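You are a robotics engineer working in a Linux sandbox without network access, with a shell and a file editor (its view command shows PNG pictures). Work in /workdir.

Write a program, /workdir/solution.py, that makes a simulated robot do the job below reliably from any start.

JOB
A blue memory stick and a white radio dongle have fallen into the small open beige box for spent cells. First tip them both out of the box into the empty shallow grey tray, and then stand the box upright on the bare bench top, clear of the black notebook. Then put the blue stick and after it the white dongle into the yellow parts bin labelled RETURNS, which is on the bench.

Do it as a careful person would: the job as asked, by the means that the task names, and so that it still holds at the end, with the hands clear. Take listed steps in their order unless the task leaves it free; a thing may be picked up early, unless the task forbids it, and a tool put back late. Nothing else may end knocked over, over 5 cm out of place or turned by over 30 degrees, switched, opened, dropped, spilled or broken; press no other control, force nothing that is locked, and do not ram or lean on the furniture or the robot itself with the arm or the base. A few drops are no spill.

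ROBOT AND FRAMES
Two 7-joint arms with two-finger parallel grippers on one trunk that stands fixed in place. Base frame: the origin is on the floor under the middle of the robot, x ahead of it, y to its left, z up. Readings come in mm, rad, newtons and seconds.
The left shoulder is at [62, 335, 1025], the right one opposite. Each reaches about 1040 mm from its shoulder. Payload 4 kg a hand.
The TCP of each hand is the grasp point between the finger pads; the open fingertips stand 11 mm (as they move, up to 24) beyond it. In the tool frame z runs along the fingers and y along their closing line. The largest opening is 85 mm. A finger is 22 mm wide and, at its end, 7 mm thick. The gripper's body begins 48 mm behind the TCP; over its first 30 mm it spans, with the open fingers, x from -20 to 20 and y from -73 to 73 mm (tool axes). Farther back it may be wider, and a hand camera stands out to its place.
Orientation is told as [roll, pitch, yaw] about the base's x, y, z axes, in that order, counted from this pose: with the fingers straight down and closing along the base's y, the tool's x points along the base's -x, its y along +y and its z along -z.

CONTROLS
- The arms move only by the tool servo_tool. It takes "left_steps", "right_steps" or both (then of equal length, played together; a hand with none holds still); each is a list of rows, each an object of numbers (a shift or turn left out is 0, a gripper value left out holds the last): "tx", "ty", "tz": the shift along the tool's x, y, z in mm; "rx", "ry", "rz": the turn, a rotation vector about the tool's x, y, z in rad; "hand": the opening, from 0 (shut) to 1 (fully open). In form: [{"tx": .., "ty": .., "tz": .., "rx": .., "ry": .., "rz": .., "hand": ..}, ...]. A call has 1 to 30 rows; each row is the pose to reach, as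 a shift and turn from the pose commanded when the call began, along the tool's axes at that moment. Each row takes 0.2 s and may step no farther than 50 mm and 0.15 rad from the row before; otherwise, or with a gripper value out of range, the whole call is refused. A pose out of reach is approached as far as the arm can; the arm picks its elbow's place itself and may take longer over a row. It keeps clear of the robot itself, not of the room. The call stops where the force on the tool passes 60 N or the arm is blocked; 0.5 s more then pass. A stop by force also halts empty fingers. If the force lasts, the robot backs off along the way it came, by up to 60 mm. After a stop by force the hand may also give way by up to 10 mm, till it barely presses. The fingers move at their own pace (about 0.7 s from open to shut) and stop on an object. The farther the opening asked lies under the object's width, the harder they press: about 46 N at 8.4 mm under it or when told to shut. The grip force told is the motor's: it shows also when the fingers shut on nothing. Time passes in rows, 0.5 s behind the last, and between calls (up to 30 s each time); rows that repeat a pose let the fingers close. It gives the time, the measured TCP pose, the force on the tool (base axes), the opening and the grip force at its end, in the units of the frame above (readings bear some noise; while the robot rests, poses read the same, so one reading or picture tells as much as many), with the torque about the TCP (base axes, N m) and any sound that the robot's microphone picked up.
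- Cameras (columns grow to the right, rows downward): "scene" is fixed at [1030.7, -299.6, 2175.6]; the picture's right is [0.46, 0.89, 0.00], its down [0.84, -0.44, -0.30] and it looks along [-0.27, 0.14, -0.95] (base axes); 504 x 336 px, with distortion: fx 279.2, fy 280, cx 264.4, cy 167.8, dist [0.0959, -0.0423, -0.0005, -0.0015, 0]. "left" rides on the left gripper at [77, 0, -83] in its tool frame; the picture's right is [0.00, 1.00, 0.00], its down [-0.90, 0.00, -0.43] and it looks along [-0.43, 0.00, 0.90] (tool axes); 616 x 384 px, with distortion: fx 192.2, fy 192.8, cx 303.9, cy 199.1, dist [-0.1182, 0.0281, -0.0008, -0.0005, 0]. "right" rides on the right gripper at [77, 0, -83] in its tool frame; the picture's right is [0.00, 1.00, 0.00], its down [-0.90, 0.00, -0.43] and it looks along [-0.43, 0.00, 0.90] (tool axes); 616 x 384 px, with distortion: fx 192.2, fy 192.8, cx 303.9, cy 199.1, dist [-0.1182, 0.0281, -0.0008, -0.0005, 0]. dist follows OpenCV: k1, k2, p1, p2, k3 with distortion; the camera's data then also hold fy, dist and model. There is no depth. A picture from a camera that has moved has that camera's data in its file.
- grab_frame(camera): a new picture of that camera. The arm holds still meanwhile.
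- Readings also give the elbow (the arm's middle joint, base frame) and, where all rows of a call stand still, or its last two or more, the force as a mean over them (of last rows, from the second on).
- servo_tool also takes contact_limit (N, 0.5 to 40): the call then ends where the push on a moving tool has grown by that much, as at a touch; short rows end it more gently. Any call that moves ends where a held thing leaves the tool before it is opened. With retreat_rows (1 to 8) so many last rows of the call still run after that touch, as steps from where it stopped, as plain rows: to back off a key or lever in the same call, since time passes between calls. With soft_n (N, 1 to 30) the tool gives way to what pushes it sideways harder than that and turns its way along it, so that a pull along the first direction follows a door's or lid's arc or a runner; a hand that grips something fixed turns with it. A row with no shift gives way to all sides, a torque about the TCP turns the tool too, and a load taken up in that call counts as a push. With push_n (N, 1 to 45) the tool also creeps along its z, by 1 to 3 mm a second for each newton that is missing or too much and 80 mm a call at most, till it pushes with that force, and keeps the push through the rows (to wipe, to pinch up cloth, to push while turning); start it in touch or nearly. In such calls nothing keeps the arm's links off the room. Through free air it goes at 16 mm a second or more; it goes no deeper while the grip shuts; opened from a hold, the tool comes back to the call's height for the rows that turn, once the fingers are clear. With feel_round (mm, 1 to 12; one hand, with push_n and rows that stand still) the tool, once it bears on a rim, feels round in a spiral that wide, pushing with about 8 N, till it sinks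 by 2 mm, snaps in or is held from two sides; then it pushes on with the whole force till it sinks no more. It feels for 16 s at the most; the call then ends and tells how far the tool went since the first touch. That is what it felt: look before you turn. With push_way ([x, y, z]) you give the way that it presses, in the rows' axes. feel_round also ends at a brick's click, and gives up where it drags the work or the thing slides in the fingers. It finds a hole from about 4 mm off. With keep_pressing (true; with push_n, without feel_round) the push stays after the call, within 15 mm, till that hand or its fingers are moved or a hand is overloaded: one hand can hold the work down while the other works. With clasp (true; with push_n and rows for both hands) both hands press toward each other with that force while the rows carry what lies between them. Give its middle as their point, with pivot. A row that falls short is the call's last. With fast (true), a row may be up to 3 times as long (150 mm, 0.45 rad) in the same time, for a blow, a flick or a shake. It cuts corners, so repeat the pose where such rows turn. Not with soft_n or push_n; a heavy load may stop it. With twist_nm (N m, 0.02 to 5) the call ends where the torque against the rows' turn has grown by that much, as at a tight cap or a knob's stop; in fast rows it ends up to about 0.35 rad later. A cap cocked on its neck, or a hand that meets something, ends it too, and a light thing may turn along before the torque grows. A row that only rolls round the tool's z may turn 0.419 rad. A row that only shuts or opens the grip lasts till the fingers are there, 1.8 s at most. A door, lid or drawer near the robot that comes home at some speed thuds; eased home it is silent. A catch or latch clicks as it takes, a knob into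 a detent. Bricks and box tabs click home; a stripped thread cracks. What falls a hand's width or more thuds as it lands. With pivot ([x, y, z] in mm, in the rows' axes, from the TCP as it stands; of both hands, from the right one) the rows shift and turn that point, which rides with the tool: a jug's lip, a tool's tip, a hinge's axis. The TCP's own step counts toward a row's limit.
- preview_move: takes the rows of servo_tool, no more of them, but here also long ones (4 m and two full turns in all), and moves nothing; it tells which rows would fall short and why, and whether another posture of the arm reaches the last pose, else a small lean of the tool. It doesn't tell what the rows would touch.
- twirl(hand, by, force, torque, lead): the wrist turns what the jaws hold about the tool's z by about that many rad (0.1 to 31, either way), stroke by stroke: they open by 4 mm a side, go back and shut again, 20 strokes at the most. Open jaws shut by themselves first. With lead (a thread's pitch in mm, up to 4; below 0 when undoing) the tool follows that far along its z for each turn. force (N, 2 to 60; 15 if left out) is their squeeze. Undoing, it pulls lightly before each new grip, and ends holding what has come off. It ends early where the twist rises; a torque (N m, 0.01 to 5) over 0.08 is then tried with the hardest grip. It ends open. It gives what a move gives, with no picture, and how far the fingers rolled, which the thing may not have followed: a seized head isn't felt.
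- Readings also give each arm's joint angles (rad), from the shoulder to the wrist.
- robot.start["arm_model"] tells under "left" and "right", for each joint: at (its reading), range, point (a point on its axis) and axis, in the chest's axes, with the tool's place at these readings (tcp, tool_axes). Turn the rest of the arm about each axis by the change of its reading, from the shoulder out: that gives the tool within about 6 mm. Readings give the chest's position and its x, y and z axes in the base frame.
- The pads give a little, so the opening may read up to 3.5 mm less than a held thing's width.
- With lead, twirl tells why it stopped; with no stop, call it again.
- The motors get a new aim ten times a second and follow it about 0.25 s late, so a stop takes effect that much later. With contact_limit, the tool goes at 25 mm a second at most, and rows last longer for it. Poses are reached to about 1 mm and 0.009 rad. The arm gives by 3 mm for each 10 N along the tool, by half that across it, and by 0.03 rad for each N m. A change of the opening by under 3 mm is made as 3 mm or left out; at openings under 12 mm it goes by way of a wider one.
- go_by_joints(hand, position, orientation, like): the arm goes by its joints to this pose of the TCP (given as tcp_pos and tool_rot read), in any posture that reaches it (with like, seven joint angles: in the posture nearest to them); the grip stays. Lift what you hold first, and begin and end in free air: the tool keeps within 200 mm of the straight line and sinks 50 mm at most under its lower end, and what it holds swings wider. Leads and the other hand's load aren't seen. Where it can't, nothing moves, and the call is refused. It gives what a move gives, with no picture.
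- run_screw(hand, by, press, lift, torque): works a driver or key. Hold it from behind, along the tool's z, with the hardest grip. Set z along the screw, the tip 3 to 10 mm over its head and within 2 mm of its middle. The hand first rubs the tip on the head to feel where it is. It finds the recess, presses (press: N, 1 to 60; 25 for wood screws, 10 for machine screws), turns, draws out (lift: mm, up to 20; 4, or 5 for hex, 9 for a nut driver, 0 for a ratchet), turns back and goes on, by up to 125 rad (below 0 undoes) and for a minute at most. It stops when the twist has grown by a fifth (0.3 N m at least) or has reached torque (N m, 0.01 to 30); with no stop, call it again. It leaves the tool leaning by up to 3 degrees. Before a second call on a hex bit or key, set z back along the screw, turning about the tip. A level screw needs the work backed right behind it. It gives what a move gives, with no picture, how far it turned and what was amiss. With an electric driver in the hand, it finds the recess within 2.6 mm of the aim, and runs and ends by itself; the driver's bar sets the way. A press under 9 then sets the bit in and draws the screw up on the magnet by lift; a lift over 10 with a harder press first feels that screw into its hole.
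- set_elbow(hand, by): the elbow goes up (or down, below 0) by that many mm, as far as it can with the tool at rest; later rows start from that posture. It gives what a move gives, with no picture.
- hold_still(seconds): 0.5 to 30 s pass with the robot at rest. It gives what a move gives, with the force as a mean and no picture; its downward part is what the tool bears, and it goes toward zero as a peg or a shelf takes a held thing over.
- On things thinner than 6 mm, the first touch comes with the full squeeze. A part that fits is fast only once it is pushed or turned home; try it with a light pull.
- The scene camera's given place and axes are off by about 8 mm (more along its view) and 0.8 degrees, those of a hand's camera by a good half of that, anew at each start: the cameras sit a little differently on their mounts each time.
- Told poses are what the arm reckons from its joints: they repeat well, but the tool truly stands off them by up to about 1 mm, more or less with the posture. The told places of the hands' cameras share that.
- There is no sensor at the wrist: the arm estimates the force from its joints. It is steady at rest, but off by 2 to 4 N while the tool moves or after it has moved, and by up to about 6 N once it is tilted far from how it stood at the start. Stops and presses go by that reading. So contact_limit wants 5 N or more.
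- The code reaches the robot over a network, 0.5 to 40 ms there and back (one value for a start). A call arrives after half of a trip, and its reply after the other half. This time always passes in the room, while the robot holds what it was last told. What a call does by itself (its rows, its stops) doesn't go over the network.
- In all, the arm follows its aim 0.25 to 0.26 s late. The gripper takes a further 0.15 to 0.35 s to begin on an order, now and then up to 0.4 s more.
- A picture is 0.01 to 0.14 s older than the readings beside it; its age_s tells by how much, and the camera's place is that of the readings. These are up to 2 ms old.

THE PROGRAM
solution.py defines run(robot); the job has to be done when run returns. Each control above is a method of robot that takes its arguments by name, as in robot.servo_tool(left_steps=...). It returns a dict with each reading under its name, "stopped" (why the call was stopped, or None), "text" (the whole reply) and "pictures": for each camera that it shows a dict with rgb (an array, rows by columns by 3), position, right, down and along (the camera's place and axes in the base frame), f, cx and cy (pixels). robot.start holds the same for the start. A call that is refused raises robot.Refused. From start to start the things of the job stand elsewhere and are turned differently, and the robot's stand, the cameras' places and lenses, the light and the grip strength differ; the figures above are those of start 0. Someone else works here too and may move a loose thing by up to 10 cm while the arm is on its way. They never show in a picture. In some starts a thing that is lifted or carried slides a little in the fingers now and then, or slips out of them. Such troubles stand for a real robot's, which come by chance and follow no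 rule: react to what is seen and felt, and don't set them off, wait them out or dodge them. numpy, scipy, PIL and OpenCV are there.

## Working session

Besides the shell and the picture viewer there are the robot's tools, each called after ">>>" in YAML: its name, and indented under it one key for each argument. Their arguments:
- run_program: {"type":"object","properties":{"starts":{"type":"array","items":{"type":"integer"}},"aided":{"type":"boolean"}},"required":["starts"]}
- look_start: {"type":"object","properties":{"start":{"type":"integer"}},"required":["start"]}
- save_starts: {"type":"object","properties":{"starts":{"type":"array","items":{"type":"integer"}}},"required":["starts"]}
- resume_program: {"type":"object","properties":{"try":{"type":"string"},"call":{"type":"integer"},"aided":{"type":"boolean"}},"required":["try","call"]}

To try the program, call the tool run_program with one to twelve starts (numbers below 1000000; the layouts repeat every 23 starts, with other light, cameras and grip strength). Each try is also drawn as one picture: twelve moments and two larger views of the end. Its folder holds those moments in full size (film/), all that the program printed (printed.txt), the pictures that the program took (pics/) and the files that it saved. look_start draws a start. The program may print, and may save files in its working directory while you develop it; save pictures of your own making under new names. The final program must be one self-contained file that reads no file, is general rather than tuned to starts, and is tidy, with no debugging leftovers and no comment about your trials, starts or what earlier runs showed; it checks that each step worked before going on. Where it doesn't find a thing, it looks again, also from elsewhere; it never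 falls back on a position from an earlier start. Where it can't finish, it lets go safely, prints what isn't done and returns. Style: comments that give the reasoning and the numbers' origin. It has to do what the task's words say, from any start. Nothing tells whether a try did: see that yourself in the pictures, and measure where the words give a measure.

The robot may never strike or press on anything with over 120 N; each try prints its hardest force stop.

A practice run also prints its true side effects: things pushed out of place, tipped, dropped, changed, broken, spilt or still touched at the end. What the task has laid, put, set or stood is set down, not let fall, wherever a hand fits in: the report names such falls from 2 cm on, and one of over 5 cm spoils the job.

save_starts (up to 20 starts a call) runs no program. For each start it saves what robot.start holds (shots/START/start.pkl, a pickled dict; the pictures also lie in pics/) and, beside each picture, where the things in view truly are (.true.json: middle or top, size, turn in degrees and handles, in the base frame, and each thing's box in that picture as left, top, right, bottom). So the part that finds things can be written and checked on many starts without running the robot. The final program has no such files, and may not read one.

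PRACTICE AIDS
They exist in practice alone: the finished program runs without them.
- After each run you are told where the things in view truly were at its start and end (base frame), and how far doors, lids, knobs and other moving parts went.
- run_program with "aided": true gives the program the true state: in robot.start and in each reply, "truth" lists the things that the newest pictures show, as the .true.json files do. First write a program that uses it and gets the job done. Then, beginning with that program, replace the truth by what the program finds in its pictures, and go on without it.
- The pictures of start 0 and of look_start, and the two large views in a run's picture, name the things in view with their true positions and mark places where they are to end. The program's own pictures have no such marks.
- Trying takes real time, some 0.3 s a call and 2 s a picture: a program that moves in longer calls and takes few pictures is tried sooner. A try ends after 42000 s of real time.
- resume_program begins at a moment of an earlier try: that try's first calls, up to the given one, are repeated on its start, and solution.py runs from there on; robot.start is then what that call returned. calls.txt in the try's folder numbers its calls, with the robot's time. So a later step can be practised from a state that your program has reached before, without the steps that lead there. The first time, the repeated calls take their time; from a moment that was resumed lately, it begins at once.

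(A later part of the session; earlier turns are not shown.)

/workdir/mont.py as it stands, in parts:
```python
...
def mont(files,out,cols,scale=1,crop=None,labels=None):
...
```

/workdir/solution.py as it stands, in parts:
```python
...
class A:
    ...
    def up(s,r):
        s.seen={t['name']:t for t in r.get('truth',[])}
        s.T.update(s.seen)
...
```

View /workdir/m1.png

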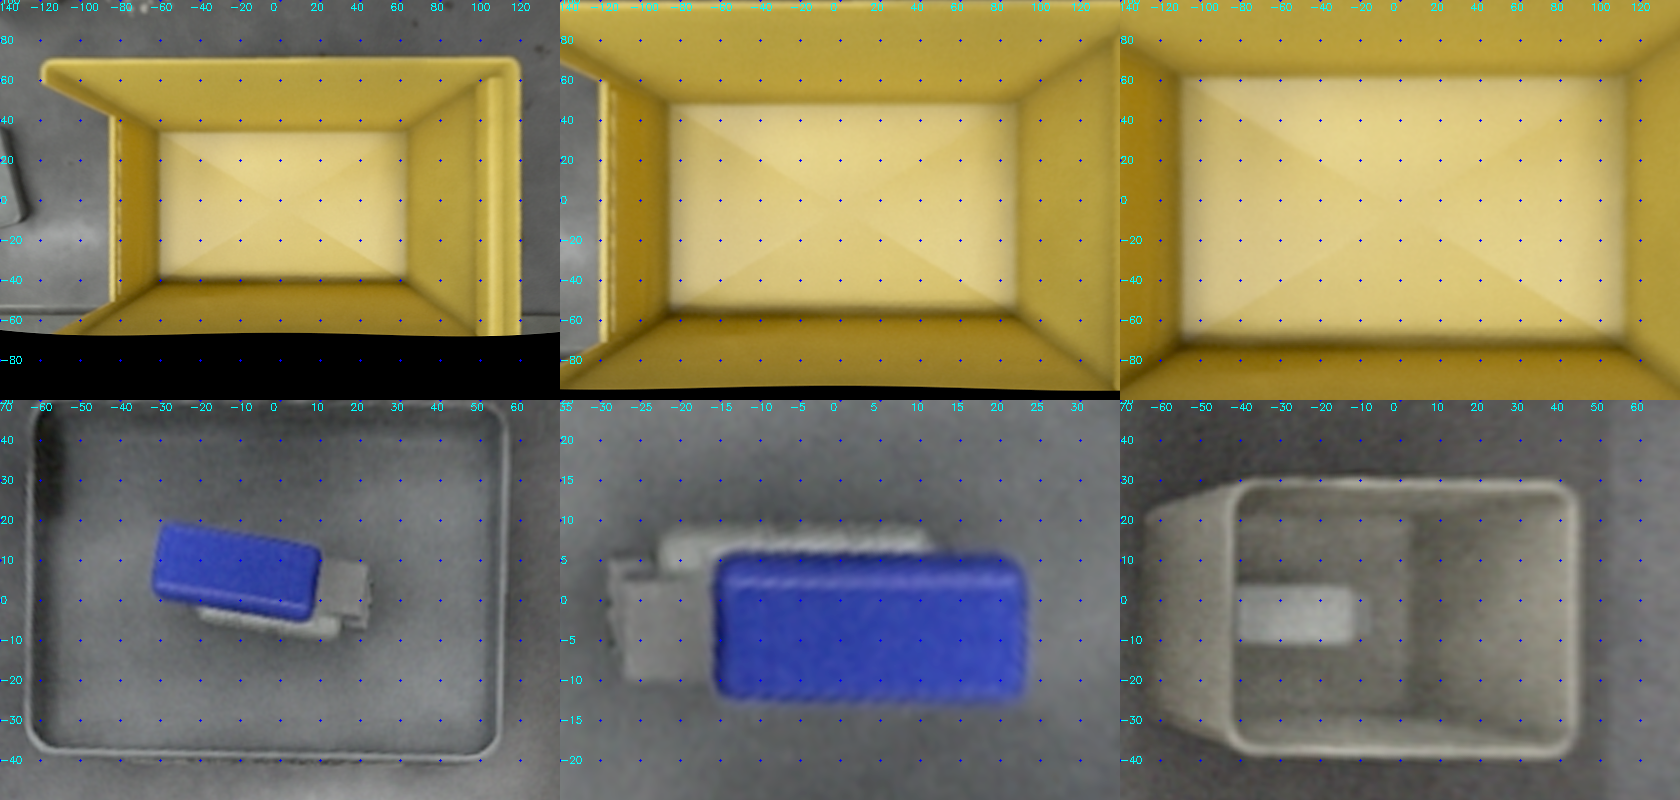

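```bash
cd /workdir; df -h . | tail -1; mkdir -p src; cat > src/a_base.py <<'E'
import cv2
import numpy as np
from scipy import ndimage, optimize
from scipy.spatial.transform import Rotation

# ---------------------------------------------------------------------------------------------
# The things, in mm. A thing's frame lies in the middle of its foot (stick and dongle: in the
# middle of the plastic body), with x along its length and z up.
# ---------------------------------------------------------------------------------------------
BOX = np.array([90.0, 70.0, 60.0])
TRAY = np.array([120.0, 90.0, 14.0])
BIN = np.array([235.0, 150.0, 125.0])
NOTEBOOK = np.array([210.0, 155.0, 13.0])
BODY = {"stick": np.array([40.0, 18.0, 8.0]), "dongle": np.array([38.0, 19.0, 9.0])}
PLUG = np.array([12.0, 12.0, 4.5])          # a USB-A plug, on the body's +x end
TRAY_FLOOR, TRAY_WALL = 4.0, 2.5            # thicknesses
BOX_FLOOR = 4.0
BIN_FLOOR, BIN_WALL = 7.0, 8.0              # the wall is reckoned with its ribs
BIN_FRONT = 65.0                            # height of the low, labelled end (at -x)
BIN_LEDGE = 16.0                            # the hanging ledge on the high end reaches in so far

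# ---------------------------------------------------------------------------------------------
# The robot
# ---------------------------------------------------------------------------------------------
SIDE = {"left": 1.0, "right": -1.0}
SHOULDER = {hand: np.array([62.0, 335.0 * side, 1025.0]) for hand, side in SIDE.items()}
WRIST_BACK = 310.0      # from the TCP back to the wrist's bending joint (arm_model)
ARM_REACH = 722.0       # shoulder to that joint: 421 + 314 (arm_model), less a little bend
FULL_OPEN = 85.0
FINGER = np.array([22.0, 7.5])              # a fingertip's width and thickness


# ---------------------------------------------------------------------------------------------
# Poses are 4 x 4 matrices; angles are in degrees.
# ---------------------------------------------------------------------------------------------
def frame(position=(0, 0, 0), axes=np.eye(3)):
    pose = np.eye(4)
    pose[:3, :3], pose[:3, 3] = axes, position
    return pose


def shift(x=0.0, y=0.0, z=0.0):
    return frame((x, y, z))


def turn(axis, degrees):
    return frame(axes=Rotation.from_euler(axis, degrees, degrees=True).as_matrix())


def nudge(six):
    """The pose of a shift (mm) and a rotation vector (rad)."""
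    return frame(six[:3], cv2.Rodrigues(np.asarray(six[3:], float))[0])


def six_of(pose):
    return np.r_[pose[:3, 3], Rotation.from_matrix(pose[:3, :3]).as_rotvec()]


def inverse(pose):
    return frame(-pose[:3, :3].T @ pose[:3, 3], pose[:3, :3].T)


def apply(pose, points):
    return np.asarray(points, float) @ pose[:3, :3].T + pose[:3, 3]


def level(x, y, z, yaw=0.0):
    return shift(x, y, z) @ turn("z", yaw)


def yaw_of(pose):
    return np.degrees(np.arctan2(pose[1, 0], pose[0, 0]))


def apart(a, b):
    """Distance (mm) and angle (degrees) between two poses."""
    six = six_of(inverse(a) @ b)
    return np.linalg.norm(six[:3]), np.degrees(np.linalg.norm(six[3:]))


def wrap(degrees, period=360.0):
    return (degrees + period / 2) % period - period / 2


DOWN = frame(axes=np.diag([-1.0, 1.0, -1.0]))       # the tool with its fingers straight down


def tool(position, yaw, pitch=0.0):
    """A tool pose. With a pitch above 0 the fingers swing under the camera, which rises."""
    return level(*position, yaw) @ turn("y", pitch) @ DOWN


def corners(size, middle=(0, 0, 0)):
    signs = np.array([[x, y, z] for x in (-1, 1) for y in (-1, 1) for z in (-1, 1)])
    return signs * np.asarray(size) / 2 + middle


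def skin(size, middle=(0, 0, 0), gap=8.0):
    """Points all over the faces of a block."""
    axes = [np.linspace(-s / 2, s / 2, int(np.ceil(s / gap)) + 1) for s in size]
    points = np.stack(np.meshgrid(*axes), -1).reshape(-1, 3)
    return points[(np.abs(points) >= np.asarray(size) / 2 - 1e-6).any(1)] + middle


class Trouble(Exception):
    """A step can't be done; the text tells why."""
E
cat > src/c_motion.py <<'E'


# ---------------------------------------------------------------------------------------------
# Room for the hand
# ---------------------------------------------------------------------------------------------
def tip_length(opening):
    """How far the fingertips stand beyond the TCP: they swing on 57 mm links, from 11 mm when
    open to 24 mm when nearly shut."""
    return min(24.3, np.sqrt(57.15 ** 2 - (opening / 2 - 4.9) ** 2) - 32.0)


def hand_points(opening):
    """Points on the outside of hand and wrist in the tool frame, measured from side views."""
    tip, half = tip_length(opening), opening / 2
    parts = []
    for side in (-1, 1):
        parts.append(skin((*FINGER, 37), (0, side * (half + FINGER[1] / 2), tip - 18.5)))
        # The outer link runs from the finger's root out to the knuckle.
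        root, knuckle = (half + 24, tip - 44), (63 + 0.125 * opening, -72)
        for y, z in np.linspace(root, knuckle, 9):
            parts.append([[x, side * y, z] for x in (-14, 0, 14)])
        parts.append([[x, side * y, -82] for x in (-14, 14) for y in (45, 58)])
    parts.append(skin((40, 76, 52), (0, 0, -74), 19))                    # palm
    parts.append(skin((22, 30, 40), (-45, 0, -101)))                     # block facing the camera
    parts.append(apply(shift(80, 0, -98) @ turn("y", -25), skin((27, 28, 27), gap=7)))  # camera
    parts.append(skin((45, 92, 28), (63, 0, -162), 16))                  # housing on the wrist
    angles = np.radians(np.arange(0, 360, 30))
    for back, radius in [(b, 39) for b in range(100, 240, 20)] + [(b, 55) for b in (260, 310, 350)]:
        parts.append(np.c_[radius * np.cos(angles), radius * np.sin(angles), np.full(12, -back)])
    return np.vstack(parts)


def block(pose, size, foot=(0, 0, 0)):
    """An obstacle: a block that stands at `foot` in the frame `pose`."""
    return inverse(pose @ shift(*foot) @ shift(z=size[2] / 2)), np.asarray(size) / 2


def walls(pose, size, thickness):
    length, width, height = size
    x, y = (length - thickness) / 2, (width - thickness) / 2
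    return ([block(pose, (length, thickness, height), (0, s * y, 0)) for s in (-1, 1)]
            + [block(pose, (thickness, width, height), (s * x, 0, 0)) for s in (-1, 1)])


def bin_walls(pose):
    return walls(pose, BIN, BIN_WALL)[:2] + [
        block(pose, (BIN_WALL, BIN[1], BIN_FRONT), ((BIN_WALL - BIN[0]) / 2, 0, 0)),
        block(pose, (BIN_LEDGE, BIN[1], BIN[2]), ((BIN[0] - BIN_LEDGE) / 2, 0, 0))]


def gaps(points, blocks):
    """Each point's distance from the nearest block, below 0 inside one."""
    nearest = np.full(np.shape(points)[:-1], np.inf)
    for into, half in blocks:
        beyond = np.abs(apply(into, points)) - half
        outside = np.linalg.norm(np.maximum(beyond, 0), axis=-1)
        nearest = np.minimum(nearest, outside + np.minimum(beyond.max(-1), 0))
    return nearest


def clearances(poses, points, blocks):
    """For each pose, the least gap between the points that ride on it and the blocks."""
    poses = np.asarray(poses)
    placed = points @ poses[:, :3, :3].transpose(0, 2, 1) + poses[:, None, :3, 3]
    return gaps(placed, blocks).min(1)


# ---------------------------------------------------------------------------------------------
# Moving the arms
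# ---------------------------------------------------------------------------------------------
ROW_MM, ROW_DEGREES = 35.0, 7.0     # a row may step 50 mm and 8.6 degrees
CALL_ROWS = 24                      # so that one call turns by less than half a turn


def swing_and_yaw(pose):
    """Splits a tool's orientation into a yaw and, after it, a lean (rotation vector)."""
    fingers = pose[:3, 2]
    axis = np.cross([0, 0, -1.0], fingers)
    sine = np.linalg.norm(axis)
    swing = axis * np.arctan2(sine, -fingers[2]) / max(sine, 1e-9)
    return swing, yaw_of(nudge(np.r_[0, 0, 0, -swing]) @ pose @ DOWN)


def wrist_offset(hand, pose):
    return pose[:3, 3] - WRIST_BACK * pose[:3, 2] - SHOULDER[hand]


def within_reach(hand, pose):
    """The pose, drawn in level toward the shoulder as far as the arm's length demands."""
    offset = wrist_offset(hand, pose)
    radius = np.hypot(*offset[:2])
    excess = radius - np.sqrt(max(ARM_REACH ** 2 - offset[2] ** 2, 0))
    return shift(*(-offset[:2] / radius * max(excess, 0))) @ pose


def line(start, end, step=ROW_MM, angle=ROW_DEGREES):
    """Rows from start (left out) to end: straight, and turning the short way."""
    six = six_of(inverse(start) @ end)
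    distance, degrees = apart(start, end)
    count = int(np.ceil(max(distance / step, degrees / angle, 1e-6)))
    return [start @ nudge(six * k / count) for k in range(1, count + 1)]


def chain(poses, step=ROW_MM, angle=ROW_DEGREES):
    return [row for a, b in zip(poses, poses[1:]) for row in line(a, b, step, angle)]


class Arms:
    """The robot's readings and its moves, in poses of the base frame."""

    def __init__(self, robot):
        self.robot = robot
        self.readings = robot.start

    def pose(self, hand):
        axes = Rotation.from_euler("xyz", self.readings[hand + "_tool_rot"]).as_matrix()
        return frame(self.readings[hand + "_tcp_pos"], axes) @ DOWN

    def opening(self, hand):
        return float(np.clip(self.readings[hand + "_grip_width"], 0, FULL_OPEN))

    def _steps(self, hand, poses):
        back = inverse(self.pose(hand))
        names = ("tx", "ty", "tz", "rx", "ry", "rz")
        return [dict(zip(names, map(float, six_of(back @ pose)))) for pose in poses]

    def can_follow(self, hand, rows):
        """Asks the robot whether every row is in reach; a preview takes 30 rows."""
        picked = np.unique(np.linspace(0, len(rows) - 1, 30).round().astype(int))
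        try:
            reply = self.robot.preview_move(
                **{hand + "_steps": self._steps(hand, [rows[k] for k in picked])})
        except self.robot.Refused:
            return False
        return "fall short" not in reply["text"]

    def follow(self, hand, rows, **options):
        """Runs the rows and one more at rest; gives the reason if the robot stopped early."""
        rows = list(rows) + [rows[-1]]
        while rows:
            # After a call the tool may stand a little off its last row: bridge that.
            rows = line(self.pose(hand), rows[0], 45.0, 8.0)[:-1] + rows
            steps, rows = self._steps(hand, rows[:CALL_ROWS]), rows[CALL_ROWS:]
            self.readings = self.robot.servo_tool(**{hand + "_steps": steps}, **options)
            if self.readings["stopped"]:
                return self.readings["stopped"]
        return None

    def straight(self, hand, goal, step=ROW_MM, **options):
        return self.follow(hand, line(self.pose(hand), goal, step), **options)

    def grip(self, hand, opening):
        """Drives the fingers toward an opening (mm) and gives the one that they reach."""
        row = {"hand": float(np.clip(opening / FULL_OPEN, 0, 1))}
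        self.readings = self.robot.servo_tool(**{hand + "_steps": [row, row]})
        return self.opening(hand)

    def wound_yaws(self, hand, pose):
        """The yaws at which the last joint can give this orientation, the likelier first. That
        joint turns 350 degrees; its gap lies where the camera faces the shoulder."""
        offset = wrist_offset(hand, pose)
        middle = np.degrees(np.arctan2(offset[1], offset[0])) + 180 * SIDE[hand]
        off = wrap(swing_and_yaw(pose)[1] - middle)
        return [middle + off] + ([middle + off - 360 * np.sign(off)] if abs(off) > 150 else [])

    def wound_yaw_now(self, hand):
        pose = self.pose(hand)
        offset = wrist_offset(hand, pose)
        last_joint = np.degrees(self.readings[hand + "_joint angles"][6])
        expected = np.degrees(np.arctan2(offset[1], offset[0])) + SIDE[hand] * (180 - last_joint)
        return expected + wrap(swing_and_yaw(pose)[1] - expected)

    def ways(self, hand, goal):
        """Ways to the goal, as rows: straight first, then over ever higher cruising levels."""
        start = self.pose(hand)
        (swing0, _), (swing1, _) = swing_and_yaw(start), swing_and_yaw(goal)
        yaw0 = self.wound_yaw_now(hand)
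        for yaw1 in sorted(self.wound_yaws(hand, goal), key=lambda yaw: abs(yaw - yaw0)):
            top = max(start[2, 3], goal[2, 3])
            for height in [None] + [top + rise for rise in (0, 40, 80, 130, 180)]:
                a, b = start[:3, 3].copy(), goal[:3, 3].copy()
                if height is not None:
                    a[2] = b[2] = height
                turning = abs(yaw1 - yaw0) + np.degrees(np.linalg.norm(swing1 - swing0))
                count = int(np.ceil(max(np.linalg.norm(b - a) / ROW_MM, turning / ROW_DEGREES, 1)))
                cruise = []
                for t in np.linspace(0, 1, count + 1):
                    lean = nudge(np.r_[a + t * (b - a), swing0 + t * (swing1 - swing0)])
                    pose = lean @ turn("z", yaw0 + t * (yaw1 - yaw0)) @ DOWN
                    cruise.append(pose if height is None else within_reach(hand, pose))
                marks = [start] + [pose for pose in cruise if min(
                    sum(apart(pose, start)), sum(apart(pose, goal))) > 0.5] + [goal]
                yield chain(marks, ROW_MM + 5, ROW_DEGREES + 0.8)

    def route(self, hand, goal, points, blocks, then=(), margin=15.0):
        """The first way to the goal that keeps the points off the blocks and that the arm can
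        follow, with the rows `then` after it; None if there is none."""
        start = self.pose(hand)
        # Where the way begins or ends near a block, it need only keep that much room.
        ends = [min(margin, *clearances([start, goal], points, [b]) - 2.0) for b in blocks]
        asked = 0
        for rows in self.ways(hand, goal):
            dense = chain([start] + rows, 12.0, 4.0)
            if all(clearances(dense, points, [b]).min() >= end for b, end in zip(blocks, ends)):
                if self.can_follow(hand, rows + list(then)):
                    return rows
                asked += 1
                if asked == 4:
                    break
        return None
E
cat > src/z_spy.py <<'E'


# ======================= development only =======================
import pickle as _pk, time as _time, traceback as _tb
class Spy:
    def __init__(s,r):
        s.r=r; s.start=r.start; s.Refused=r.Refused; s.log=[]; s.T={}; s.state={}; s.tag=''; s.note(r.start,'start',{}); s.n=0
    def note(s,rep,name,k):
        s.seen={t['name']:t for t in rep.get('truth',[])}; s.T.update(s.seen)
        if 'time_s' in rep: s.state={a:b for a,b in rep.items() if a not in('pictures','truth','text','arm_model')}
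        if name!='preview_move':
            s.log.append(dict(n=getattr(s,'n',0),name=name,tag=s.tag,state=s.state,seen=s.seen,truth=dict(s.T),stopped=rep.get('stopped'),text=rep.get('text'),opts={a:b for a,b in k.items() if 'steps' not in a},
              pics={c:{a:b for a,b in p.items() if a!='rgb'} for c,p in rep['pictures'].items()}))
        elif 'fall short' in rep['text']: s.log.append(dict(n=s.n,name=name,tag=s.tag,text=rep['text'],pics={}))
    def __getattr__(s,name):
        f=getattr(s.r,name)
        def g(**k):
            s.n+=1; rep=f(**k); s.note(rep,name,k); return rep
        return g
_run=run
def run(robot):
    global SPY
    SPY=Spy(robot); t0=_time.process_time()
    try: _run(SPY)
    finally:
        _pk.dump(SPY.log,open('log.pkl','wb')); open('notes.txt','w').write('\n'.join(NOTES)+f'\ncpu {_time.process_time()-t0:.0f}\n')
NOTES=[]
def dbg(*a):
    if 'SPY' in globals(): NOTES.append(f"[{SPY.n}] "+' '.join(str(np.round(x,2).tolist()) if isinstance(x,(np.ndarray,float,np.floating)) else str(x) for x in a))
E
cat > src/aided.py <<'E'

NAMES={'box':'spent cell box','tray':'flashed board tray','bin':'parts bin','stick':'memory stick','dongle':'radio dongle','notebook':'notebook'}
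def true(n):
    t=SPY.T[NAMES[n]]
    if n in BODY: return level(*t['centre'],t['yaw']+90)
    return level(*t['centre'][:2],t['foot_top_z'][0],t['yaw']+(90 if n in('bin','notebook') else 0))
def run(robot):
    A=Arms(robot)
    def look(c,tag): SPY.tag=tag; robot.grab_frame(camera=c); SPY.tag=''
    def blocks(skip=()):
        b=[block(level(600,0,810),(2000,3000,100))]
        for n,s in (('bin',BIN),('box',BOX),('tray',TRAY),('notebook',NOTEBOOK)):
            if n not in skip: b.append(block(true(n),s))
        return b
    def go(h,goal,load=None,skip=(),then=(),must=True):
        pts=hand_points(A.opening(h))
        if load is not None: pts=np.vstack([pts,load])
        rows=A.route(h,goal,pts,blocks(skip),then)
        if rows is None:
            if must: raise Trouble('no route %s %s'%(h,goal[:3,3]))
            return False
        s=A.follow(h,rows)
        if s: print('STOP',SPY.n,s); raise Trouble('stop')
        return True
    def park(h): go(h,tool((430,470*SIDE[h],1140),45*SIDE[h] if 0 else 60*SIDE[h]))
    try:
        for h in ('right','left'):
            s=SIDE[h]
            if h=='right': park('left')
            y0=200 if h=='left' else -120
            for (x,y,z,yaw,pitch) in ((500,0,1130,0,-5),(520,110,1110,90,0),(440,20,1120,180,20),(500,-120,1110,255,0)):
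                if go(h,tool((x,y0+s*y,z),s*yaw,pitch),must=False): look(h,'survey')
                else: dbg('no survey',h,yaw)
            if h=='right': park(h)
        look('scene','survey')
        h='left'
        for k in range(4):
            b=true('box'); g=b@shift(-14,0,38)@turn('y',-50)@DOWN
            go(h,b@tool((10,0,150),0,0)); look(h,'box')
            if apart(b,true('box'))[0]>2: print('box moved',SPY.n); continue
            go(h,shift(z=25)@g@shift(z=-55)); look(h,'boxpre')
            if apart(b,true('box'))[0]>2: print('box moved',SPY.n); continue
            break
        A.straight(h,g,10); w=A.grip(h,50); look(h,'held')
        def inhand(): 
            look(h,'held'); t=SPY.T[NAMES['box']]; r=apply(inverse(A.pose(h)),t['centre']); dbg('inhand',r,t['tilt'],A.opening(h)); return r
        r0=inhand(); held=inverse(g)@b
        def upd():
            r=inhand()
            if np.linalg.norm(r-r0)>2: print('slid',SPY.n,np.round(r-r0),SPY.T[NAMES['box']]['tilt'],round(np.degrees(np.arccos((A.pose(h)@held)[2,2]))))
            return shift(*(r-r0))@held
        def fol(rows,**k):
            s=A.follow(h,rows,**k)
            if s: print('STOP',SPY.n,s); look(h,'lost'); look('scene','lost'); raise Trouble('stop')
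        fol(line(A.pose(h),shift(z=35)@g,12)); H=upd()
        def pourpose(t,d,rho,th,hh,H,back=30):
            M=turn('z',d)@turn('y',th)@turn('z',rho)
            lip=np.array([42,-np.sign(rho)*32,60])
            low=apply(M,corners(BOX-[4,4,0],(0,0,30))-lip)[:,2].min()
            return t@shift(z=hh-low)@turn('z',-yaw_of(t))@turn('z',d)@shift(-back)@turn('z',-d)@M@shift(*-lip)@inverse(H)
        look('scene','pour'); t=true('tray'); load=apply(H,skin(BOX,(0,0,30),15)); pts=np.vstack([hand_points(70),load])
        C=[]
        for d in range(50,231,10):
            for rho in (-38,38):
                P=[pourpose(t,d,rho,th,hh,H) for th,hh in ((75,45),(90,20),(110,18),(128,18))]
                cl=clearances(P,pts,[block(true('bin'),BIN)]).min()
                az=np.degrees(np.arctan2(-P[-1][1,2],-P[-1][0,2]))%360
                if cl>15: C.append((abs(wrap(d-yaw_of(t),180))+max(0,abs(az-115)-45)+max(0,40-cl),d,rho,P))
        for c,d,rho,P in sorted(C,key=lambda c:c[0]):
            if go(h,P[0],load,('box',),chain(P),False): break
        else: raise Trouble('no pour')
        dbg('pour',d,rho,c); H=upd(); look('scene','pour')
        if apart(t,true('tray'))[0]>2: print('tray moved',SPY.n)
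        t=true('tray')
        fol(chain([A.pose(h)]+[pourpose(t,d,rho,th,hh,H) for th,hh in ((80,30),(90,20))],10,3)); H=upd()
        fol(chain([A.pose(h)]+[pourpose(t,d,rho,th,18,H) for th in range(92,129,4)],5,1.5)); H=upd()
        fol(chain([A.pose(h),pourpose(t,d,rho,128,25,H,42),pourpose(t,d,rho,122,55,H,45),pourpose(t,d,rho,80,70,H)],6,5)); H=upd()
        nb=true('notebook'); s=level(nb[0,3]+10,nb[1,3]+170,910,15)
        load=apply(H,skin(BOX,(0,0,30),15))
        go(h,shift(z=25)@s@inverse(H),load,('box',)); H=upd()
        A.straight(h,shift(z=6)@s@inverse(H),8); st=A.straight(h,shift(z=-8)@s@inverse(H),1.5,contact_limit=7); dbg('down',st,(A.pose(h)@H)[:3,3]); look(h,'held')
        A.grip(h,85); A.straight(h,shift(z=25)@A.pose(h)@shift(z=-55),12); look(h,'boxpre')
        go(h,true('box')@tool((10,0,150),0,0)); look(h,'box'); park(h)
        h='right'
        for n in ('stick','dongle'):
            A.grip(h,85); look('scene','')
            t=true('tray'); c=t[:3,3]; az=np.degrees(np.arctan2(c[1]+335,c[0]-62))
            for yaw in (az-25,az-90,az+60,az+180):
                V=[within_reach(h,level(*c,yaw)@tool((x,y,z),0,-5)) for x,y,z in ((30,-40,80),(30,40,80),(-5,0,70))]
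                if clearances(V,hand_points(85),blocks()).min()>12 and go(h,V[0],then=chain(V),must=False): break
            for v in V: go(h,v); look(h,'items')
            o='dongle' if n=='stick' else 'stick'
            for m in (n,o):
                q=SPY.T.get(NAMES[m])
                if q and n=='stick': print(m,np.round(apply(inverse(level(*c,d)),q['centre'])),round(wrap(q['yaw']+90-d,180)),q['tilt'],q['foot_top_z'])
            it=true(n); bl=walls(t,TRAY,TRAY_WALL)
            if n=='stick' and NAMES[o] in SPY.T and true(o)[2,3]>it[2,3]-5: bl.append(block(true(o)@shift(z=-10),(56,19,20)))
            best=[]
            for ang,wd,ov in ((0,19,14),(90,60,5)):
              for dx in np.arange(-ov,ov+1,2.):
                for op in (wd+6,wd+10,wd+16):
                    zt=max(916,it[2,3]-3) 
                    G=it@turn('z',ang)@shift(dx); G[2,3]=zt+24.3; G=G@DOWN
                    F=np.vstack([skin((22,7.5,1),(0,s*(op/2+3.75),24),3) for s in(-1,1)])
                    best.append((min(clearances([G],F,bl)[0],(op-wd)/2)-.1*abs(dx)-ang/45,op,G))
            sc,op,G=max(best,key=lambda b:b[0]); dbg('grasp',n,sc,op)
            A.grip(h,op)
            for G2 in sorted([G,G@turn('z',180)],key=lambda g:abs(A.wound_yaws(h,g)[0]-A.wound_yaw_now(h))):
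                if clearances([G2],hand_points(op),[block(true('bin'),BIN)])[0]>8 and go(h,shift(z=35)@G2,then=[G2],must=False): break
            else: raise Trouble('no grasp')
            look(h,'hover')
            if apart(it,true(n))[0]>2: print(n,'moved',SPY.n); raise Trouble('moved')
            A.straight(h,shift(z=16)@G2,10); st=A.straight(h,G2,2.5,contact_limit=7); dbg('at',st,A.pose(h)[:3,3],G2[:3,3]); w=A.grip(h,0); look(h,'itemheld')
            r0=apply(inverse(A.pose(h)),true(n)[:3,3]); dbg('w',w,r0)
            def chk():
                look(h,'itemheld'); r=apply(inverse(A.pose(h)),true(n)[:3,3]); dbg('inhand',r,A.opening(h))
                if np.linalg.norm(r-r0)>2: print(n,'slid',SPY.n,np.round(r-r0))
            fol(line(A.pose(h),shift(z=35)@G2,10)); chk()
            held=inverse(G2)@it; load=apply(held,skin((64,19,9))); pts=np.vstack([hand_points(w+8),load]); pts=pts[pts[:,2]>-135]
            B=true('bin'); bl=bin_walls(B)
            if n=='dongle': bl.append(block(true('stick')@shift(z=-5),(64,19,10)))
            P=[B@tool((x,y,BIN_FLOOR+27),yaw,p) for x in range(-60,61,30) for y in range(-30,31,6) for yaw in (50,65,115,130,230,245,295,310) for p in (8,14)]
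            cl=np.concatenate([clearances(P[k:k+100],pts,bl) for k in range(0,len(P),100)])
            for k in np.argsort(-cl)[:30]:
                if go(h,shift(z=135)@P[k],load,then=[P[k]],must=False): break
            else: raise Trouble('no place')
            dbg('place',cl[k],six_of(inverse(B)@P[k]@DOWN)); chk()
            if apart(B,true('bin'))[0]>2: print('bin moved',SPY.n); raise Trouble('moved')
            fol(line(A.pose(h),shift(z=10)@P[k],15)); chk()
            st=A.straight(h,shift(z=-6)@P[k],1.5,contact_limit=7); dbg('down',st,A.pose(h)[:3,3])
            A.grip(h,w+8); A.straight(h,shift(z=135)@P[k],15); look(h,'placed')
            A.grip(h,85); go(h,within_reach(h,B@tool((0,0,215),swing_and_yaw(A.pose(h))[1]-yaw_of(B))@shift(-40))); look(h,'bin')
    except Trouble as e:
        print('TROUBLE',SPY.n,e); look('scene','end'); look('left','end'); look('right','end')
E
cat src/a_base.py src/c_motion.py src/aided.py src/z_spy.py > solution.py
```

```text
/dev/vda        252G  1.6G   80G   2% /
```

>>> run_program:
  starts: [13,18]
  aided: true

```text
start 13: the program crashed; ended at 17 s after 21 calls; force stops 0; side effects: none; picture: runs/007_start13/film.png
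truly, at the start (base frame, mm): spent cell box middle [480.0, 150.0, 953.0], turned 0.0 degrees; flashed board tray middle [469.0, -36.0, 917.0], turned 60.0 degrees; bench top top [630.0, -140.0, 910.0], turned -90.0 degrees; memory stick middle [478.0, 150.0, 931.0], turned -90.0 degrees; parts bin middle [470.0, -453.0, 972.0], turned 45.0 degrees; radio dongle middle [476.0, 150.0, 939.0], turned -90.0 degrees; notebook middle [490.0, 160.0, 916.0], turned -90.0 degrees; case lid middle [645.0, -200.0, 945.0], turned -90.0 degrees; pen middle [630.0, -20.0, 915.0], turned -78.0 degrees
truly, at the end (base frame, mm): spent cell box middle [480.0, 150.0, 953.0], turned 0.0 degrees; flashed board tray middle [469.0, -36.0, 917.0], turned 60.0 degrees; bench top top [630.0, -140.0, 910.0], turned -90.0 degrees; memory stick middle [478.0, 150.0, 931.0], turned -90.0 degrees; parts bin middle [470.0, -453.0, 972.0], turned 45.0 degrees; radio dongle middle [476.0, 150.0, 939.0], turned -90.0 degrees; pen middle [630.0, -20.0, 915.0], turned -78.0 degrees; notebook middle [490.0, 160.0, 916.0], turned -90.0 degrees; battery lead middle [685.0, -44.0, 934.0]; pack 09 battery plug middle [682.0, -71.0, 914.0], turned -2.0 degrees; microfibre cloth middle [563.0, 608.0, 921.0], its own corners [[453.0, 701.0, 922.0], [468.0, 504.0, 921.0], [666.0, 518.0, 921.0], [651.0, 715.0, 921.0]], 100% lying open; case lid middle [645.0, -200.0, 945.0], turned -90.0 degrees; battery pack middle [740.0, -45.0, 939.0], turned -92.0 degrees; antenna middle [769.0, -123.0, 1042.0], turned -84.0 degrees; field case middle [645.0, -200.0, 927.0], turned -90.0 degrees; sensor node middle [750.0, -125.0, 930.0], turned -84.0 degrees
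TROUBLE 18 no route right [ 430. -470. 1140.]
Traceback (most recent call last):
  File "solution.py", line 476, in run
    _pk.dump(SPY.log,open('log.pkl','wb')); open('notes.txt','w').write('\n'.join(NOTES)+f'\ncpu {_time.process_time()-t0:.0f}\n')
    ~~~~~~~~^^^^^^^^^^^^^^^^^^^^^^^^^^^^^^
AttributeError: Can't get local object 'Spy.__getattr__.<locals>.g'

start 18: the program crashed; ended at 16 s after 21 calls; force stops 0; side effects: none; picture: runs/007_start18/film.png
truly, at the start (base frame, mm): spent cell box middle [480.0, 250.0, 953.0], turned 0.0 degrees; flashed board tray middle [505.0, -68.0, 917.0], turned -46.0 degrees; bench top top [630.0, -40.0, 910.0], turned -90.0 degrees; parts bin middle [422.0, -313.0, 972.0], turned -98.0 degrees; radio dongle middle [476.0, 250.0, 939.0], turned -90.0 degrees; notebook middle [490.0, 260.0, 916.0], turned -90.0 degrees; case lid middle [645.0, -100.0, 945.0], turned -90.0 degrees; field case middle [645.0, -100.0, 927.0], turned -90.0 degrees
truly, at the end (base frame, mm): spent cell box middle [480.0, 250.0, 953.0], turned 0.0 degrees; flashed board tray middle [505.0, -68.0, 917.0], turned -46.0 degrees; bench top top [630.0, -40.0, 910.0], turned -90.0 degrees; memory stick middle [478.0, 250.0, 931.0], turned -90.0 degrees; parts bin middle [422.0, -313.0, 972.0], turned -98.0 degrees; radio dongle middle [476.0, 250.0, 939.0], turned -90.0 degrees; case lid middle [645.0, -100.0, 945.0], turned -90.0 degrees; pen middle [630.0, 80.0, 915.0], turned -78.0 degrees; field case middle [645.0, -100.0, 927.0], turned -90.0 degrees; battery lead middle [685.0, 56.0, 934.0]; pack 09 battery plug middle [682.0, 29.0, 914.0], turned -2.0 degrees; antenna middle [769.0, -23.0, 1042.0], turned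 -84.0 degrees; battery pack middle [740.0, 55.0, 939.0], turned -92.0 degrees; notebook middle [490.0, 260.0, 916.0], turned -90.0 degrees; sensor node middle [750.0, -25.0, 930.0], turned -84.0 degrees; radio board middle [682.0, 492.0, 918.0], turned -88.0 degrees
TROUBLE 18 no route right [ 430. -470. 1140.]
Traceback (most recent call last):
  File "solution.py", line 476, in run
    _pk.dump(SPY.log,open('log.pkl','wb')); open('notes.txt','w').write('\n'.join(NOTES)+f'\ncpu {_time.process_time()-t0:.0f}\n')
    ~~~~~~~~^^^^^^^^^^^^^^^^^^^^^^^^^^^^^^
AttributeError: Can't get local object 'Spy.__getattr__.<locals>.g'
```

```bash
cd /workdir; sed -i "s/s.tag=''; s.note(r.start,'start',{}); s.n=0/s.tag=''; s.n=0; s.note(r.start,'start',{})/" src/z_spy.py; cat src/a_base.py src/c_motion.py src/aided.py src/z_spy.py > solution.py
cat > lg.py <<'E'
import pickle,glob,sys,re,cv2,numpy as np
def load(d,tags=None):
    L=pickle.load(open(d+'/log.pkl','rb')); F=[f for f in sorted(glob.glob(d+'/pics/*.png')) if '/000_' not in f]; k=0
    for e in L:
        for c,p in e['pics'].items():
            if e['name']=='start': f=f'{d}/pics/000_{c}.png'
            else: f=F[k]; k+=1; assert c in f.split('/')[-1],(f,c)
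            p['file']=f; p['cam']=c
            if tags is None or e['tag'] in tags: p['rgb']=cv2.imread(f)[...,::-1].copy()
    return L
if __name__=='__main__':
    for d in sys.argv[1:]:
        print('==',d)
        for e in pickle.load(open(d+'/log.pkl','rb')):
            x=[l for l in e['text'].split('\n') if not l.startswith(('time_s','left_','right_','chest','taken')) and 'joints allow' not in l]
            if x: print(e['n'],e['name'],re.sub(r'row [\d, ]{8,}','rows ',' | '.join(x))[:260])
        print(open(d+'/notes.txt').read())
E
```

```text
(no output)
```

>>> run_program:
  starts: [13]
  aided: true

```text
start 13: the program ran to its end; ended at 17 s after 21 calls; force stops 0; side effects: none; picture: runs/008_start13/film.png
truly, at the start (base frame, mm): spent cell box middle [480.0, 150.0, 953.0], turned 0.0 degrees; flashed board tray middle [469.0, -36.0, 917.0], turned 60.0 degrees; bench top top [630.0, -140.0, 910.0], turned -90.0 degrees; memory stick middle [478.0, 150.0, 931.0], turned -90.0 degrees; parts bin middle [470.0, -453.0, 972.0], turned 45.0 degrees; radio dongle middle [476.0, 150.0, 939.0], turned -90.0 degrees; notebook middle [490.0, 160.0, 916.0], turned -90.0 degrees; case lid middle [645.0, -200.0, 945.0], turned -90.0 degrees; pen middle [630.0, -20.0, 915.0], turned -78.0 degrees
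truly, at the end (base frame, mm): spent cell box middle [480.0, 150.0, 953.0], turned 0.0 degrees; flashed board tray middle [469.0, -36.0, 917.0], turned 60.0 degrees; bench top top [630.0, -140.0, 910.0], turned -90.0 degrees; memory stick middle [478.0, 150.0, 931.0], turned -90.0 degrees; parts bin middle [470.0, -453.0, 972.0], turned 45.0 degrees; radio dongle middle [476.0, 150.0, 939.0], turned -90.0 degrees; pen middle [630.0, -20.0, 915.0], turned -78.0 degrees; notebook middle [490.0, 160.0, 916.0], turned -90.0 degrees; battery lead middle [685.0, -44.0, 934.0]; pack 09 battery plug middle [682.0, -71.0, 914.0], turned -2.0 degrees; microfibre cloth middle [563.0, 608.0, 921.0], its own corners [[453.0, 701.0, 922.0], [468.0, 504.0, 921.0], [666.0, 518.0, 921.0], [651.0, 715.0, 921.0]], 100% lying open; case lid middle [645.0, -200.0, 945.0], turned -90.0 degrees; battery pack middle [740.0, -45.0, 939.0], turned -92.0 degrees; antenna middle [769.0, -123.0, 1042.0], turned -84.0 degrees; field case middle [645.0, -200.0, 927.0], turned -90.0 degrees; sensor node middle [750.0, -125.0, 930.0], turned -84.0 degrees
TROUBLE 18 no route right [ 430. -470. 1140.]
```

```bash
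cd /workdir; python3 lg.py runs/008_start13; python3 -c "
import pickle
for e in pickle.load(open('runs/008_start13/log.pkl','rb')):
    if e['name']=='servo_tool': print(e['n'],e['state']['right_tcp_pos'],e['state']['right_tool_rot'],e['state']['right_joint angles'])"
```

```text
== runs/008_start13
15 preview_move right hand would fall short: row 26 (row 26: joint 6, 7 at its end (1 is at the shoulder); short by 1.0 mm and 0.157 rad; another posture of the arm reaches the last pose)
16 preview_move right hand would fall short: row 27 (row 27: joint 6, 7 at its end (1 is at the shoulder); short by 2.0 mm and 0.157 rad; another posture of the arm reaches the last pose)
17 preview_move right hand would fall short: row 27, 28 (row 27: joint 6, 7 at its end (1 is at the shoulder); short by 2.0 mm and 0.297 rad; another posture of the arm reaches the last pose)
18 preview_move right hand would fall short: rows (row 3: joint 6 at its end (1 is at the shoulder); short by 11.0 mm and 0.0 rad; another posture of the arm reaches the last pose)

cpu 1

2 [324.9, -188.3, 1259.3] [0.0, 0.002, 0.002] [0.492, 0.028, 0.007, 1.14, 0.0, 1.976, 2.658]
4 [500.4, -120.0, 1129.7] [-0.003, -0.086, 0.002] [0.468, 0.367, -0.002, 1.138, 0.042, 1.562, 2.677]
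7 [519.9, -230.4, 1109.9] [0.002, 0.004, -1.574] [0.412, 0.38, 0.328, 1.192, -0.124, 1.585, 1.459]
10 [439.5, -139.7, 1120.0] [-0.002, 0.348, -3.138] [0.925, 0.042, 0.344, 1.639, 0.187, 1.175, -0.628]
13 [500.2, -0.6, 1109.4] [0.002, 0.003, 1.829] [0.871, 0.63, 0.565, 0.822, -0.325, 1.759, -1.772]
```

```bash
cd /workdir; python3 - <<'E'
s=open('src/c_motion.py').read()
a=s.index("    def _steps(self"); b=s.index("    def straight(self")
s=s[:a]+'''    def _sixes(self, hand, poses):
        """The poses as shifts and turns from the tool's own. The turns run on past half a turn,
        since the robot goes from row to row by their difference."""
        back, sixes = inverse(self.pose(hand)), [np.zeros(6)]
        for pose in poses:
            six = six_of(back @ pose)
            other = six[3:] * (1 - 2 * np.pi / max(np.linalg.norm(six[3:]), 1e-9))
            six[3:] = min(six[3:], other, key=lambda v: np.linalg.norm(v - sixes[-1][3:]))
            sixes.append(six)
        return sixes

    @staticmethod
    def _steps(hand, sixes):
        names = ("tx", "ty", "tz", "rx", "ry", "rz")
        return {hand + "_steps": [dict(zip(names, map(float, six))) for six in sixes]}

    def can_follow(self, hand, rows):
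        """Asks the robot whether every row is in reach. A preview takes long rows, too."""
        sixes = self._sixes(hand, rows)
        picked = np.unique(np.linspace(1, len(rows), CALL_ROWS).round().astype(int))
        try:
            reply = self.robot.preview_move(**self._steps(hand, [sixes[k] for k in picked]))
        except self.robot.Refused:
            return False
        return "fall short" not in reply["text"]

    def follow(self, hand, rows, **options):
        """Runs the rows and one more at rest; gives the reason if the robot stopped early."""
        rows = list(rows) + [rows[-1]]
        while rows:
            sixes, steps, done = self._sixes(hand, rows), [], 0
            for a, b in zip(sixes, sixes[1:]):
                size = max(np.linalg.norm((b - a)[:3]) / 49, np.linalg.norm((b - a)[3:]) / 0.148)
                parts = list(np.linspace(a, b, int(size) + 2)[1:])
                if steps and len(steps) + len(parts) > CALL_ROWS:
                    break
                steps, done = steps + parts, done + 1
            rows = rows[done:]
            self.readings = self.robot.servo_tool(**self._steps(hand, steps), **options)
            if self.readings["stopped"]:
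                return self.readings["stopped"]
        return None

'''+s[b:]
s=s.replace("CALL_ROWS = 24                      # so that one call turns by less than half a turn","CALL_ROWS = 30")
open('src/c_motion.py','w').write(s)
E
cat src/a_base.py src/c_motion.py src/aided.py src/z_spy.py > solution.py
```

```text
(no output)
```

>>> run_program:
  starts: [13,18]
  aided: true

```text
start 13: the program ran to its end; ended at 177 s after 140 calls; force stops 0; side effects: none; picture: runs/009_start13/film.png
truly, at the start (base frame, mm): spent cell box middle [480.0, 150.0, 953.0], turned 0.0 degrees; flashed board tray middle [469.0, -36.0, 917.0], turned 60.0 degrees; bench top top [630.0, -140.0, 910.0], turned -90.0 degrees; memory stick middle [478.0, 150.0, 931.0], turned -90.0 degrees; parts bin middle [470.0, -453.0, 972.0], turned 45.0 degrees; radio dongle middle [476.0, 150.0, 939.0], turned -90.0 degrees; notebook middle [490.0, 160.0, 916.0], turned -90.0 degrees; case lid middle [645.0, -200.0, 945.0], turned -90.0 degrees; pen middle [630.0, -20.0, 915.0], turned -78.0 degrees
truly, at the end (base frame, mm): spent cell box middle [504.0, 330.0, 940.0], turned 15.0 degrees; flashed board tray middle [441.0, -56.0, 917.0], turned 60.0 degrees; bench top top [630.0, -140.0, 910.0], turned -90.0 degrees; memory stick middle [446.0, -36.0, 918.0], turned -55.0 degrees; parts bin middle [469.0, -453.0, 973.0], turned 45.0 degrees; radio dongle middle [426.0, -455.0, 918.0], turned 20.0 degrees; soldering iron middle [670.0, -621.0, 949.0], turned -90.0 degrees; microfibre cloth middle [563.0, 608.0, 921.0], its own corners [[453.0, 701.0, 922.0], [468.0, 504.0, 921.0], [666.0, 518.0, 921.0], [651.0, 715.0, 921.0]], 100% lying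 open; iron cord middle [732.0, -556.0, 917.0]; case lid middle [645.0, -200.0, 945.0], turned -90.0 degrees; iron rest middle [670.0, -638.0, 937.0], turned -90.0 degrees; solder reel middle [751.0, -390.0, 926.0], turned -90.0 degrees; bench brush middle [711.0, -264.0, 916.0], turned -90.0 degrees; field case middle [645.0, -200.0, 927.0], turned -90.0 degrees; radio board middle [682.0, 392.0, 918.0], turned -88.0 degrees; repair board middle [780.0, -300.0, 926.0], turned -90.0 degrees
truly, parts that move: flash button slides from 0 (shut) to 2 (open) mm: -0 at the start, -0 to -0 on the way, -0 at the end; top bench drawer slides from 0 (shut) to 380 (open) mm: 0 at the start, 0 to 0 on the way, 0 at the end
slid 46 [ 3. -0.  2.] 77 75
slid 49 [3. 0. 3.] 91 90
slid 51 [2. 1. 3.] 130 128
slid 53 [2. 0. 3.] 81 80
slid 56 [4. 0. 5.] 4 0
stick [21.  5.  8.] -25 90 [914.0, 922.0]
dongle [ -3. -15.   8.] -18 90 [914.0, 923.0]
stick slid 90 [-1.  1. 24.]
stick slid 93 [ 306. -143.  215.]
stick slid 95 [ 336. -141.   93.]
dongle slid 130 [ 3. -1.  0.]
dongle slid 132 [ 2. -0. -0.]

start 18: the program ran to its end; ended at 166 s after 140 calls; force stops 0; side effects: none; picture: runs/009_start18/film.png
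truly, at the start (base frame, mm): spent cell box middle [480.0, 250.0, 953.0], turned 0.0 degrees; flashed board tray middle [505.0, -68.0, 917.0], turned -46.0 degrees; bench top top [630.0, -40.0, 910.0], turned -90.0 degrees; parts bin middle [422.0, -313.0, 972.0], turned -98.0 degrees; radio dongle middle [476.0, 250.0, 939.0], turned -90.0 degrees; notebook middle [490.0, 260.0, 916.0], turned -90.0 degrees; case lid middle [645.0, -100.0, 945.0], turned -90.0 degrees; field case middle [645.0, -100.0, 927.0], turned -90.0 degrees
truly, at the end (base frame, mm): spent cell box middle [504.0, 430.0, 940.0], turned 15.0 degrees; flashed board tray middle [503.0, -74.0, 917.0], turned -46.0 degrees; bench top top [630.0, -40.0, 910.0], turned -90.0 degrees; memory stick middle [455.0, -335.0, 918.0], turned -149.0 degrees; parts bin middle [422.0, -313.0, 972.0], turned -98.0 degrees; radio dongle middle [387.0, -339.0, 918.0], turned 57.0 degrees; notebook middle [490.0, 260.0, 916.0], turned -90.0 degrees; case lid middle [645.0, -100.0, 945.0], turned -90.0 degrees; field case middle [645.0, -100.0, 927.0], turned -90.0 degrees; radio board middle [682.0, 492.0, 918.0], turned -88.0 degrees; radio board middle [682.0, 418.0, 918.0], turned -93.0 degrees; microfibre cloth middle [563.0, 708.0, 921.0], its own corners [[453.0, 801.0, 922.0], [468.0, 604.0, 921.0], [666.0, 618.0, 921.0], [651.0, 815.0, 921.0]], 100% lying open; bench brush middle [711.0, -164.0, 916.0], turned -90.0 degrees; soldering iron middle [670.0, -521.0, 949.0], turned -90.0 degrees; blank board tray middle [710.0, 455.0, 917.0], turned -90.0 degrees; solder reel middle [751.0, -290.0, 926.0], turned -90.0 degrees
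truly, parts that move: flash button slides from 0 (shut) to 2 (open) mm: -0 at the start, -0 to -0 on the way, -0 at the end
stick [21.  0. 13.] 38 99 [914.0, 932.0]
dongle [ 11. -25.   8.] -2 90 [914.0, 923.0]
```

```bash
cd /workdir; python3 lg.py runs/009_*
```

```text
== runs/009_start13
58 servo_tool stopped in row 8 (left hand): the force on the tool changed by as much as was asked; the commanded pose now lies on the row's line, as far along as the tool got
133 servo_tool stopped in row 11 (right hand): the force on the tool changed by as much as was asked; the commanded pose now lies on the row's line, as far along as the tool got
[40] inhand [-5.18, -0.67, 18.99] 0 69.9
[42] inhand [-5.08, -1.1, 19.33] 1 69.9
[45] pour 60 -38 0.0
[46] inhand [-2.11, -0.79, 20.94] 77 69.9
[49] inhand [-2.61, -0.66, 21.86] 91 69.9
[51] inhand [-3.27, 0.2, 22.35] 130 69.9
[53] inhand [-2.88, -0.66, 21.57] 81 69.9
[56] inhand [-1.06, -0.66, 23.61] 4 69.9
[58] down stopped in row 8 (left hand): the force on the tool changed by as much as was asked; the commanded pose now lies on the row's line, as far along as the tool got [500.99, 330.17, 912.24]
[80] grasp stick -2.84 70
[86] at None [475.5, -16.0, 940.3] [475.57, -15.82, 940.3]
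[88] w 0.0 [1.34, -34.7, 28.12]
[90] inhand [0.55, -33.85, 52.38] 0.0
[92] place 8.37 [0.0, -30.0, 34.0, -0.25, 0.16, 2.0]
[93] inhand [307.7, -177.92, 242.84] 0.0
[95] inhand [337.58, -175.96, 120.64] 0.0
[96] down None [492.4, -431.8, 939.1]
[116] grasp dongle 5.35 76
[122] at None [447.3, -63.0, 940.3] [447.65, -63.28, 940.3]
[124] w 38.1 [-5.52, 0.03, 22.48]
[126] inhand [-5.03, 0.13, 22.38] 38.1
[129] place 9.05 [30.0, 30.0, 34.0, 0.25, 0.16, -2.0]
[130] inhand [-2.7, -0.68, 22.82] 38.1
[132] inhand [-3.43, -0.45, 22.33] 38.1
[133] down stopped in row 11 (right hand): the force on the tool changed by as much as was asked; the commanded pose now lies on the row's line, as far along as the tool got [427.1, -453.7, 943.1]
cpu 3

== runs/009_start18
58 servo_tool stopped in row 7 (left hand): the force on the tool changed by as much as was asked; the commanded pose now lies on the row's line, as far along as the tool got
133 servo_tool stopped in row 11 (right hand): the force on the tool changed by as much as was asked; the commanded pose now lies on the row's line, as far along as the tool got
[40] inhand [-4.89, -0.42, 19.34] 0 69.9
[42] inhand [-4.87, 0.43, 19.66] 0 69.9
[45] pour 130 -38 4.0
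[46] inhand [-4.79, -0.07, 19.59] 75 69.9
[49] inhand [-4.66, -0.07, 19.75] 90 69.9
[51] inhand [-4.36, -0.39, 19.8] 128 69.9
[53] inhand [-4.38, -0.35, 19.57] 80 69.9
[56] inhand [-5.01, 0.16, 20.17] 0 69.9
[58] down stopped in row 7 (left hand): the force on the tool changed by as much as was asked; the commanded pose now lies on the row's line, as far along as the tool got [500.63, 429.98, 910.46]
[80] grasp stick 8.0 35
[86] at None [491.4, -52.2, 945.3] [491.0, -52.0, 944.3]
[88] w 18.5 [1.42, 0.77, 22.51]
[90] inhand [1.84, 0.28, 22.5] 18.5
[93] place 7.61 [30.0, -12.0, 34.0, -0.28, 0.13, 2.26]
[94] inhand [2.59, -0.53, 21.96] 18.5
[96] inhand [2.35, -0.43, 21.5] 18.5
[97] down None [450.4, -328.3, 940.4]
[117] grasp dongle 2.7 70
[123] at None [512.4, -52.3, 940.3] [512.64, -52.85, 940.3]
[125] w 38.0 [-2.57, 0.93, 22.41]
[127] inhand [-3.09, 0.14, 21.59] 38.0
[129] place 9.05 [-30.0, -30.0, 34.0, -0.14, 0.22, 1.13]
[130] inhand [-2.28, -0.84, 21.69] 38.0
[132] inhand [-2.55, -0.61, 22.45] 38.0
[133] down stopped in row 11 (right hand): the force on the tool changed by as much as was asked; the commanded pose now lies on the row's line, as far along as the tool got [387.7, -337.6, 942.8]
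cpu 3
```

```bash
cd /workdir; cat > tl.py <<'E'
import pickle,sys
N={'box':'spent cell box','tray':'flashed board tray','bin':'parts bin','stick':'memory stick','dongle':'radio dongle','nb':'notebook'}
for d in sys.argv[2:]:
    print(d); last={}
    for e in pickle.load(open(d+'/log.pkl','rb')):
        if 'seen' not in e: continue
        for k in sys.argv[1].split(','):
            t=e['seen'].get(N[k])
            if t:
                v=(*t['centre'],t['yaw'],t['tilt'])
                if k not in last or max(abs(a-b) for a,b in zip(v,last[k][0]))>1.5:
                    print('  ',k,'call',e['n'],'prev seen',last.get(k,(0,0))[1],e['name'],e['tag'],v); last[k]=(v,e['n'])
                last[k]=(last[k][0],e['n'])
E
python3 tl.py tray,bin runs/009_*; python3 - <<'E'
from lg import *; from mont import *
L=load('runs/009_start13')
ims=[];lab=[]
for e in L:
    for c,p in e['pics'].items():
        if e['n'] in(46,49,51,53) or e['tag']=='items' and len(ims)<5 or e['n']==83 or e['tag']=='hover' and len(ims)<6: ims.append(p['rgb'][...,::-1]); lab.append(e['n'])
mont(ims[:6],'m1.png',3,.85,labels=lab)
E
```

```text
runs/009_start13
   tray call 0 prev seen 0 start  (469.0, -36.0, 917.0, 60.0, 0)
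   bin call 0 prev seen 0 start  (470.0, -453.0, 972.0, 45.0, 0)
   tray call 87 prev seen 86 servo_tool  (443.0, -54.0, 917.0, 60.0, 0)
   tray call 89 prev seen 88 servo_tool  (441.0, -56.0, 917.0, 60.0, 0)
runs/009_start18
   tray call 0 prev seen 0 start  (505.0, -68.0, 917.0, -46.0, 0)
   bin call 0 prev seen 0 start  (422.0, -313.0, 972.0, -98.0, 0)
   tray call 87 prev seen 86 servo_tool  (503.0, -74.0, 917.0, -46.0, 0)
```

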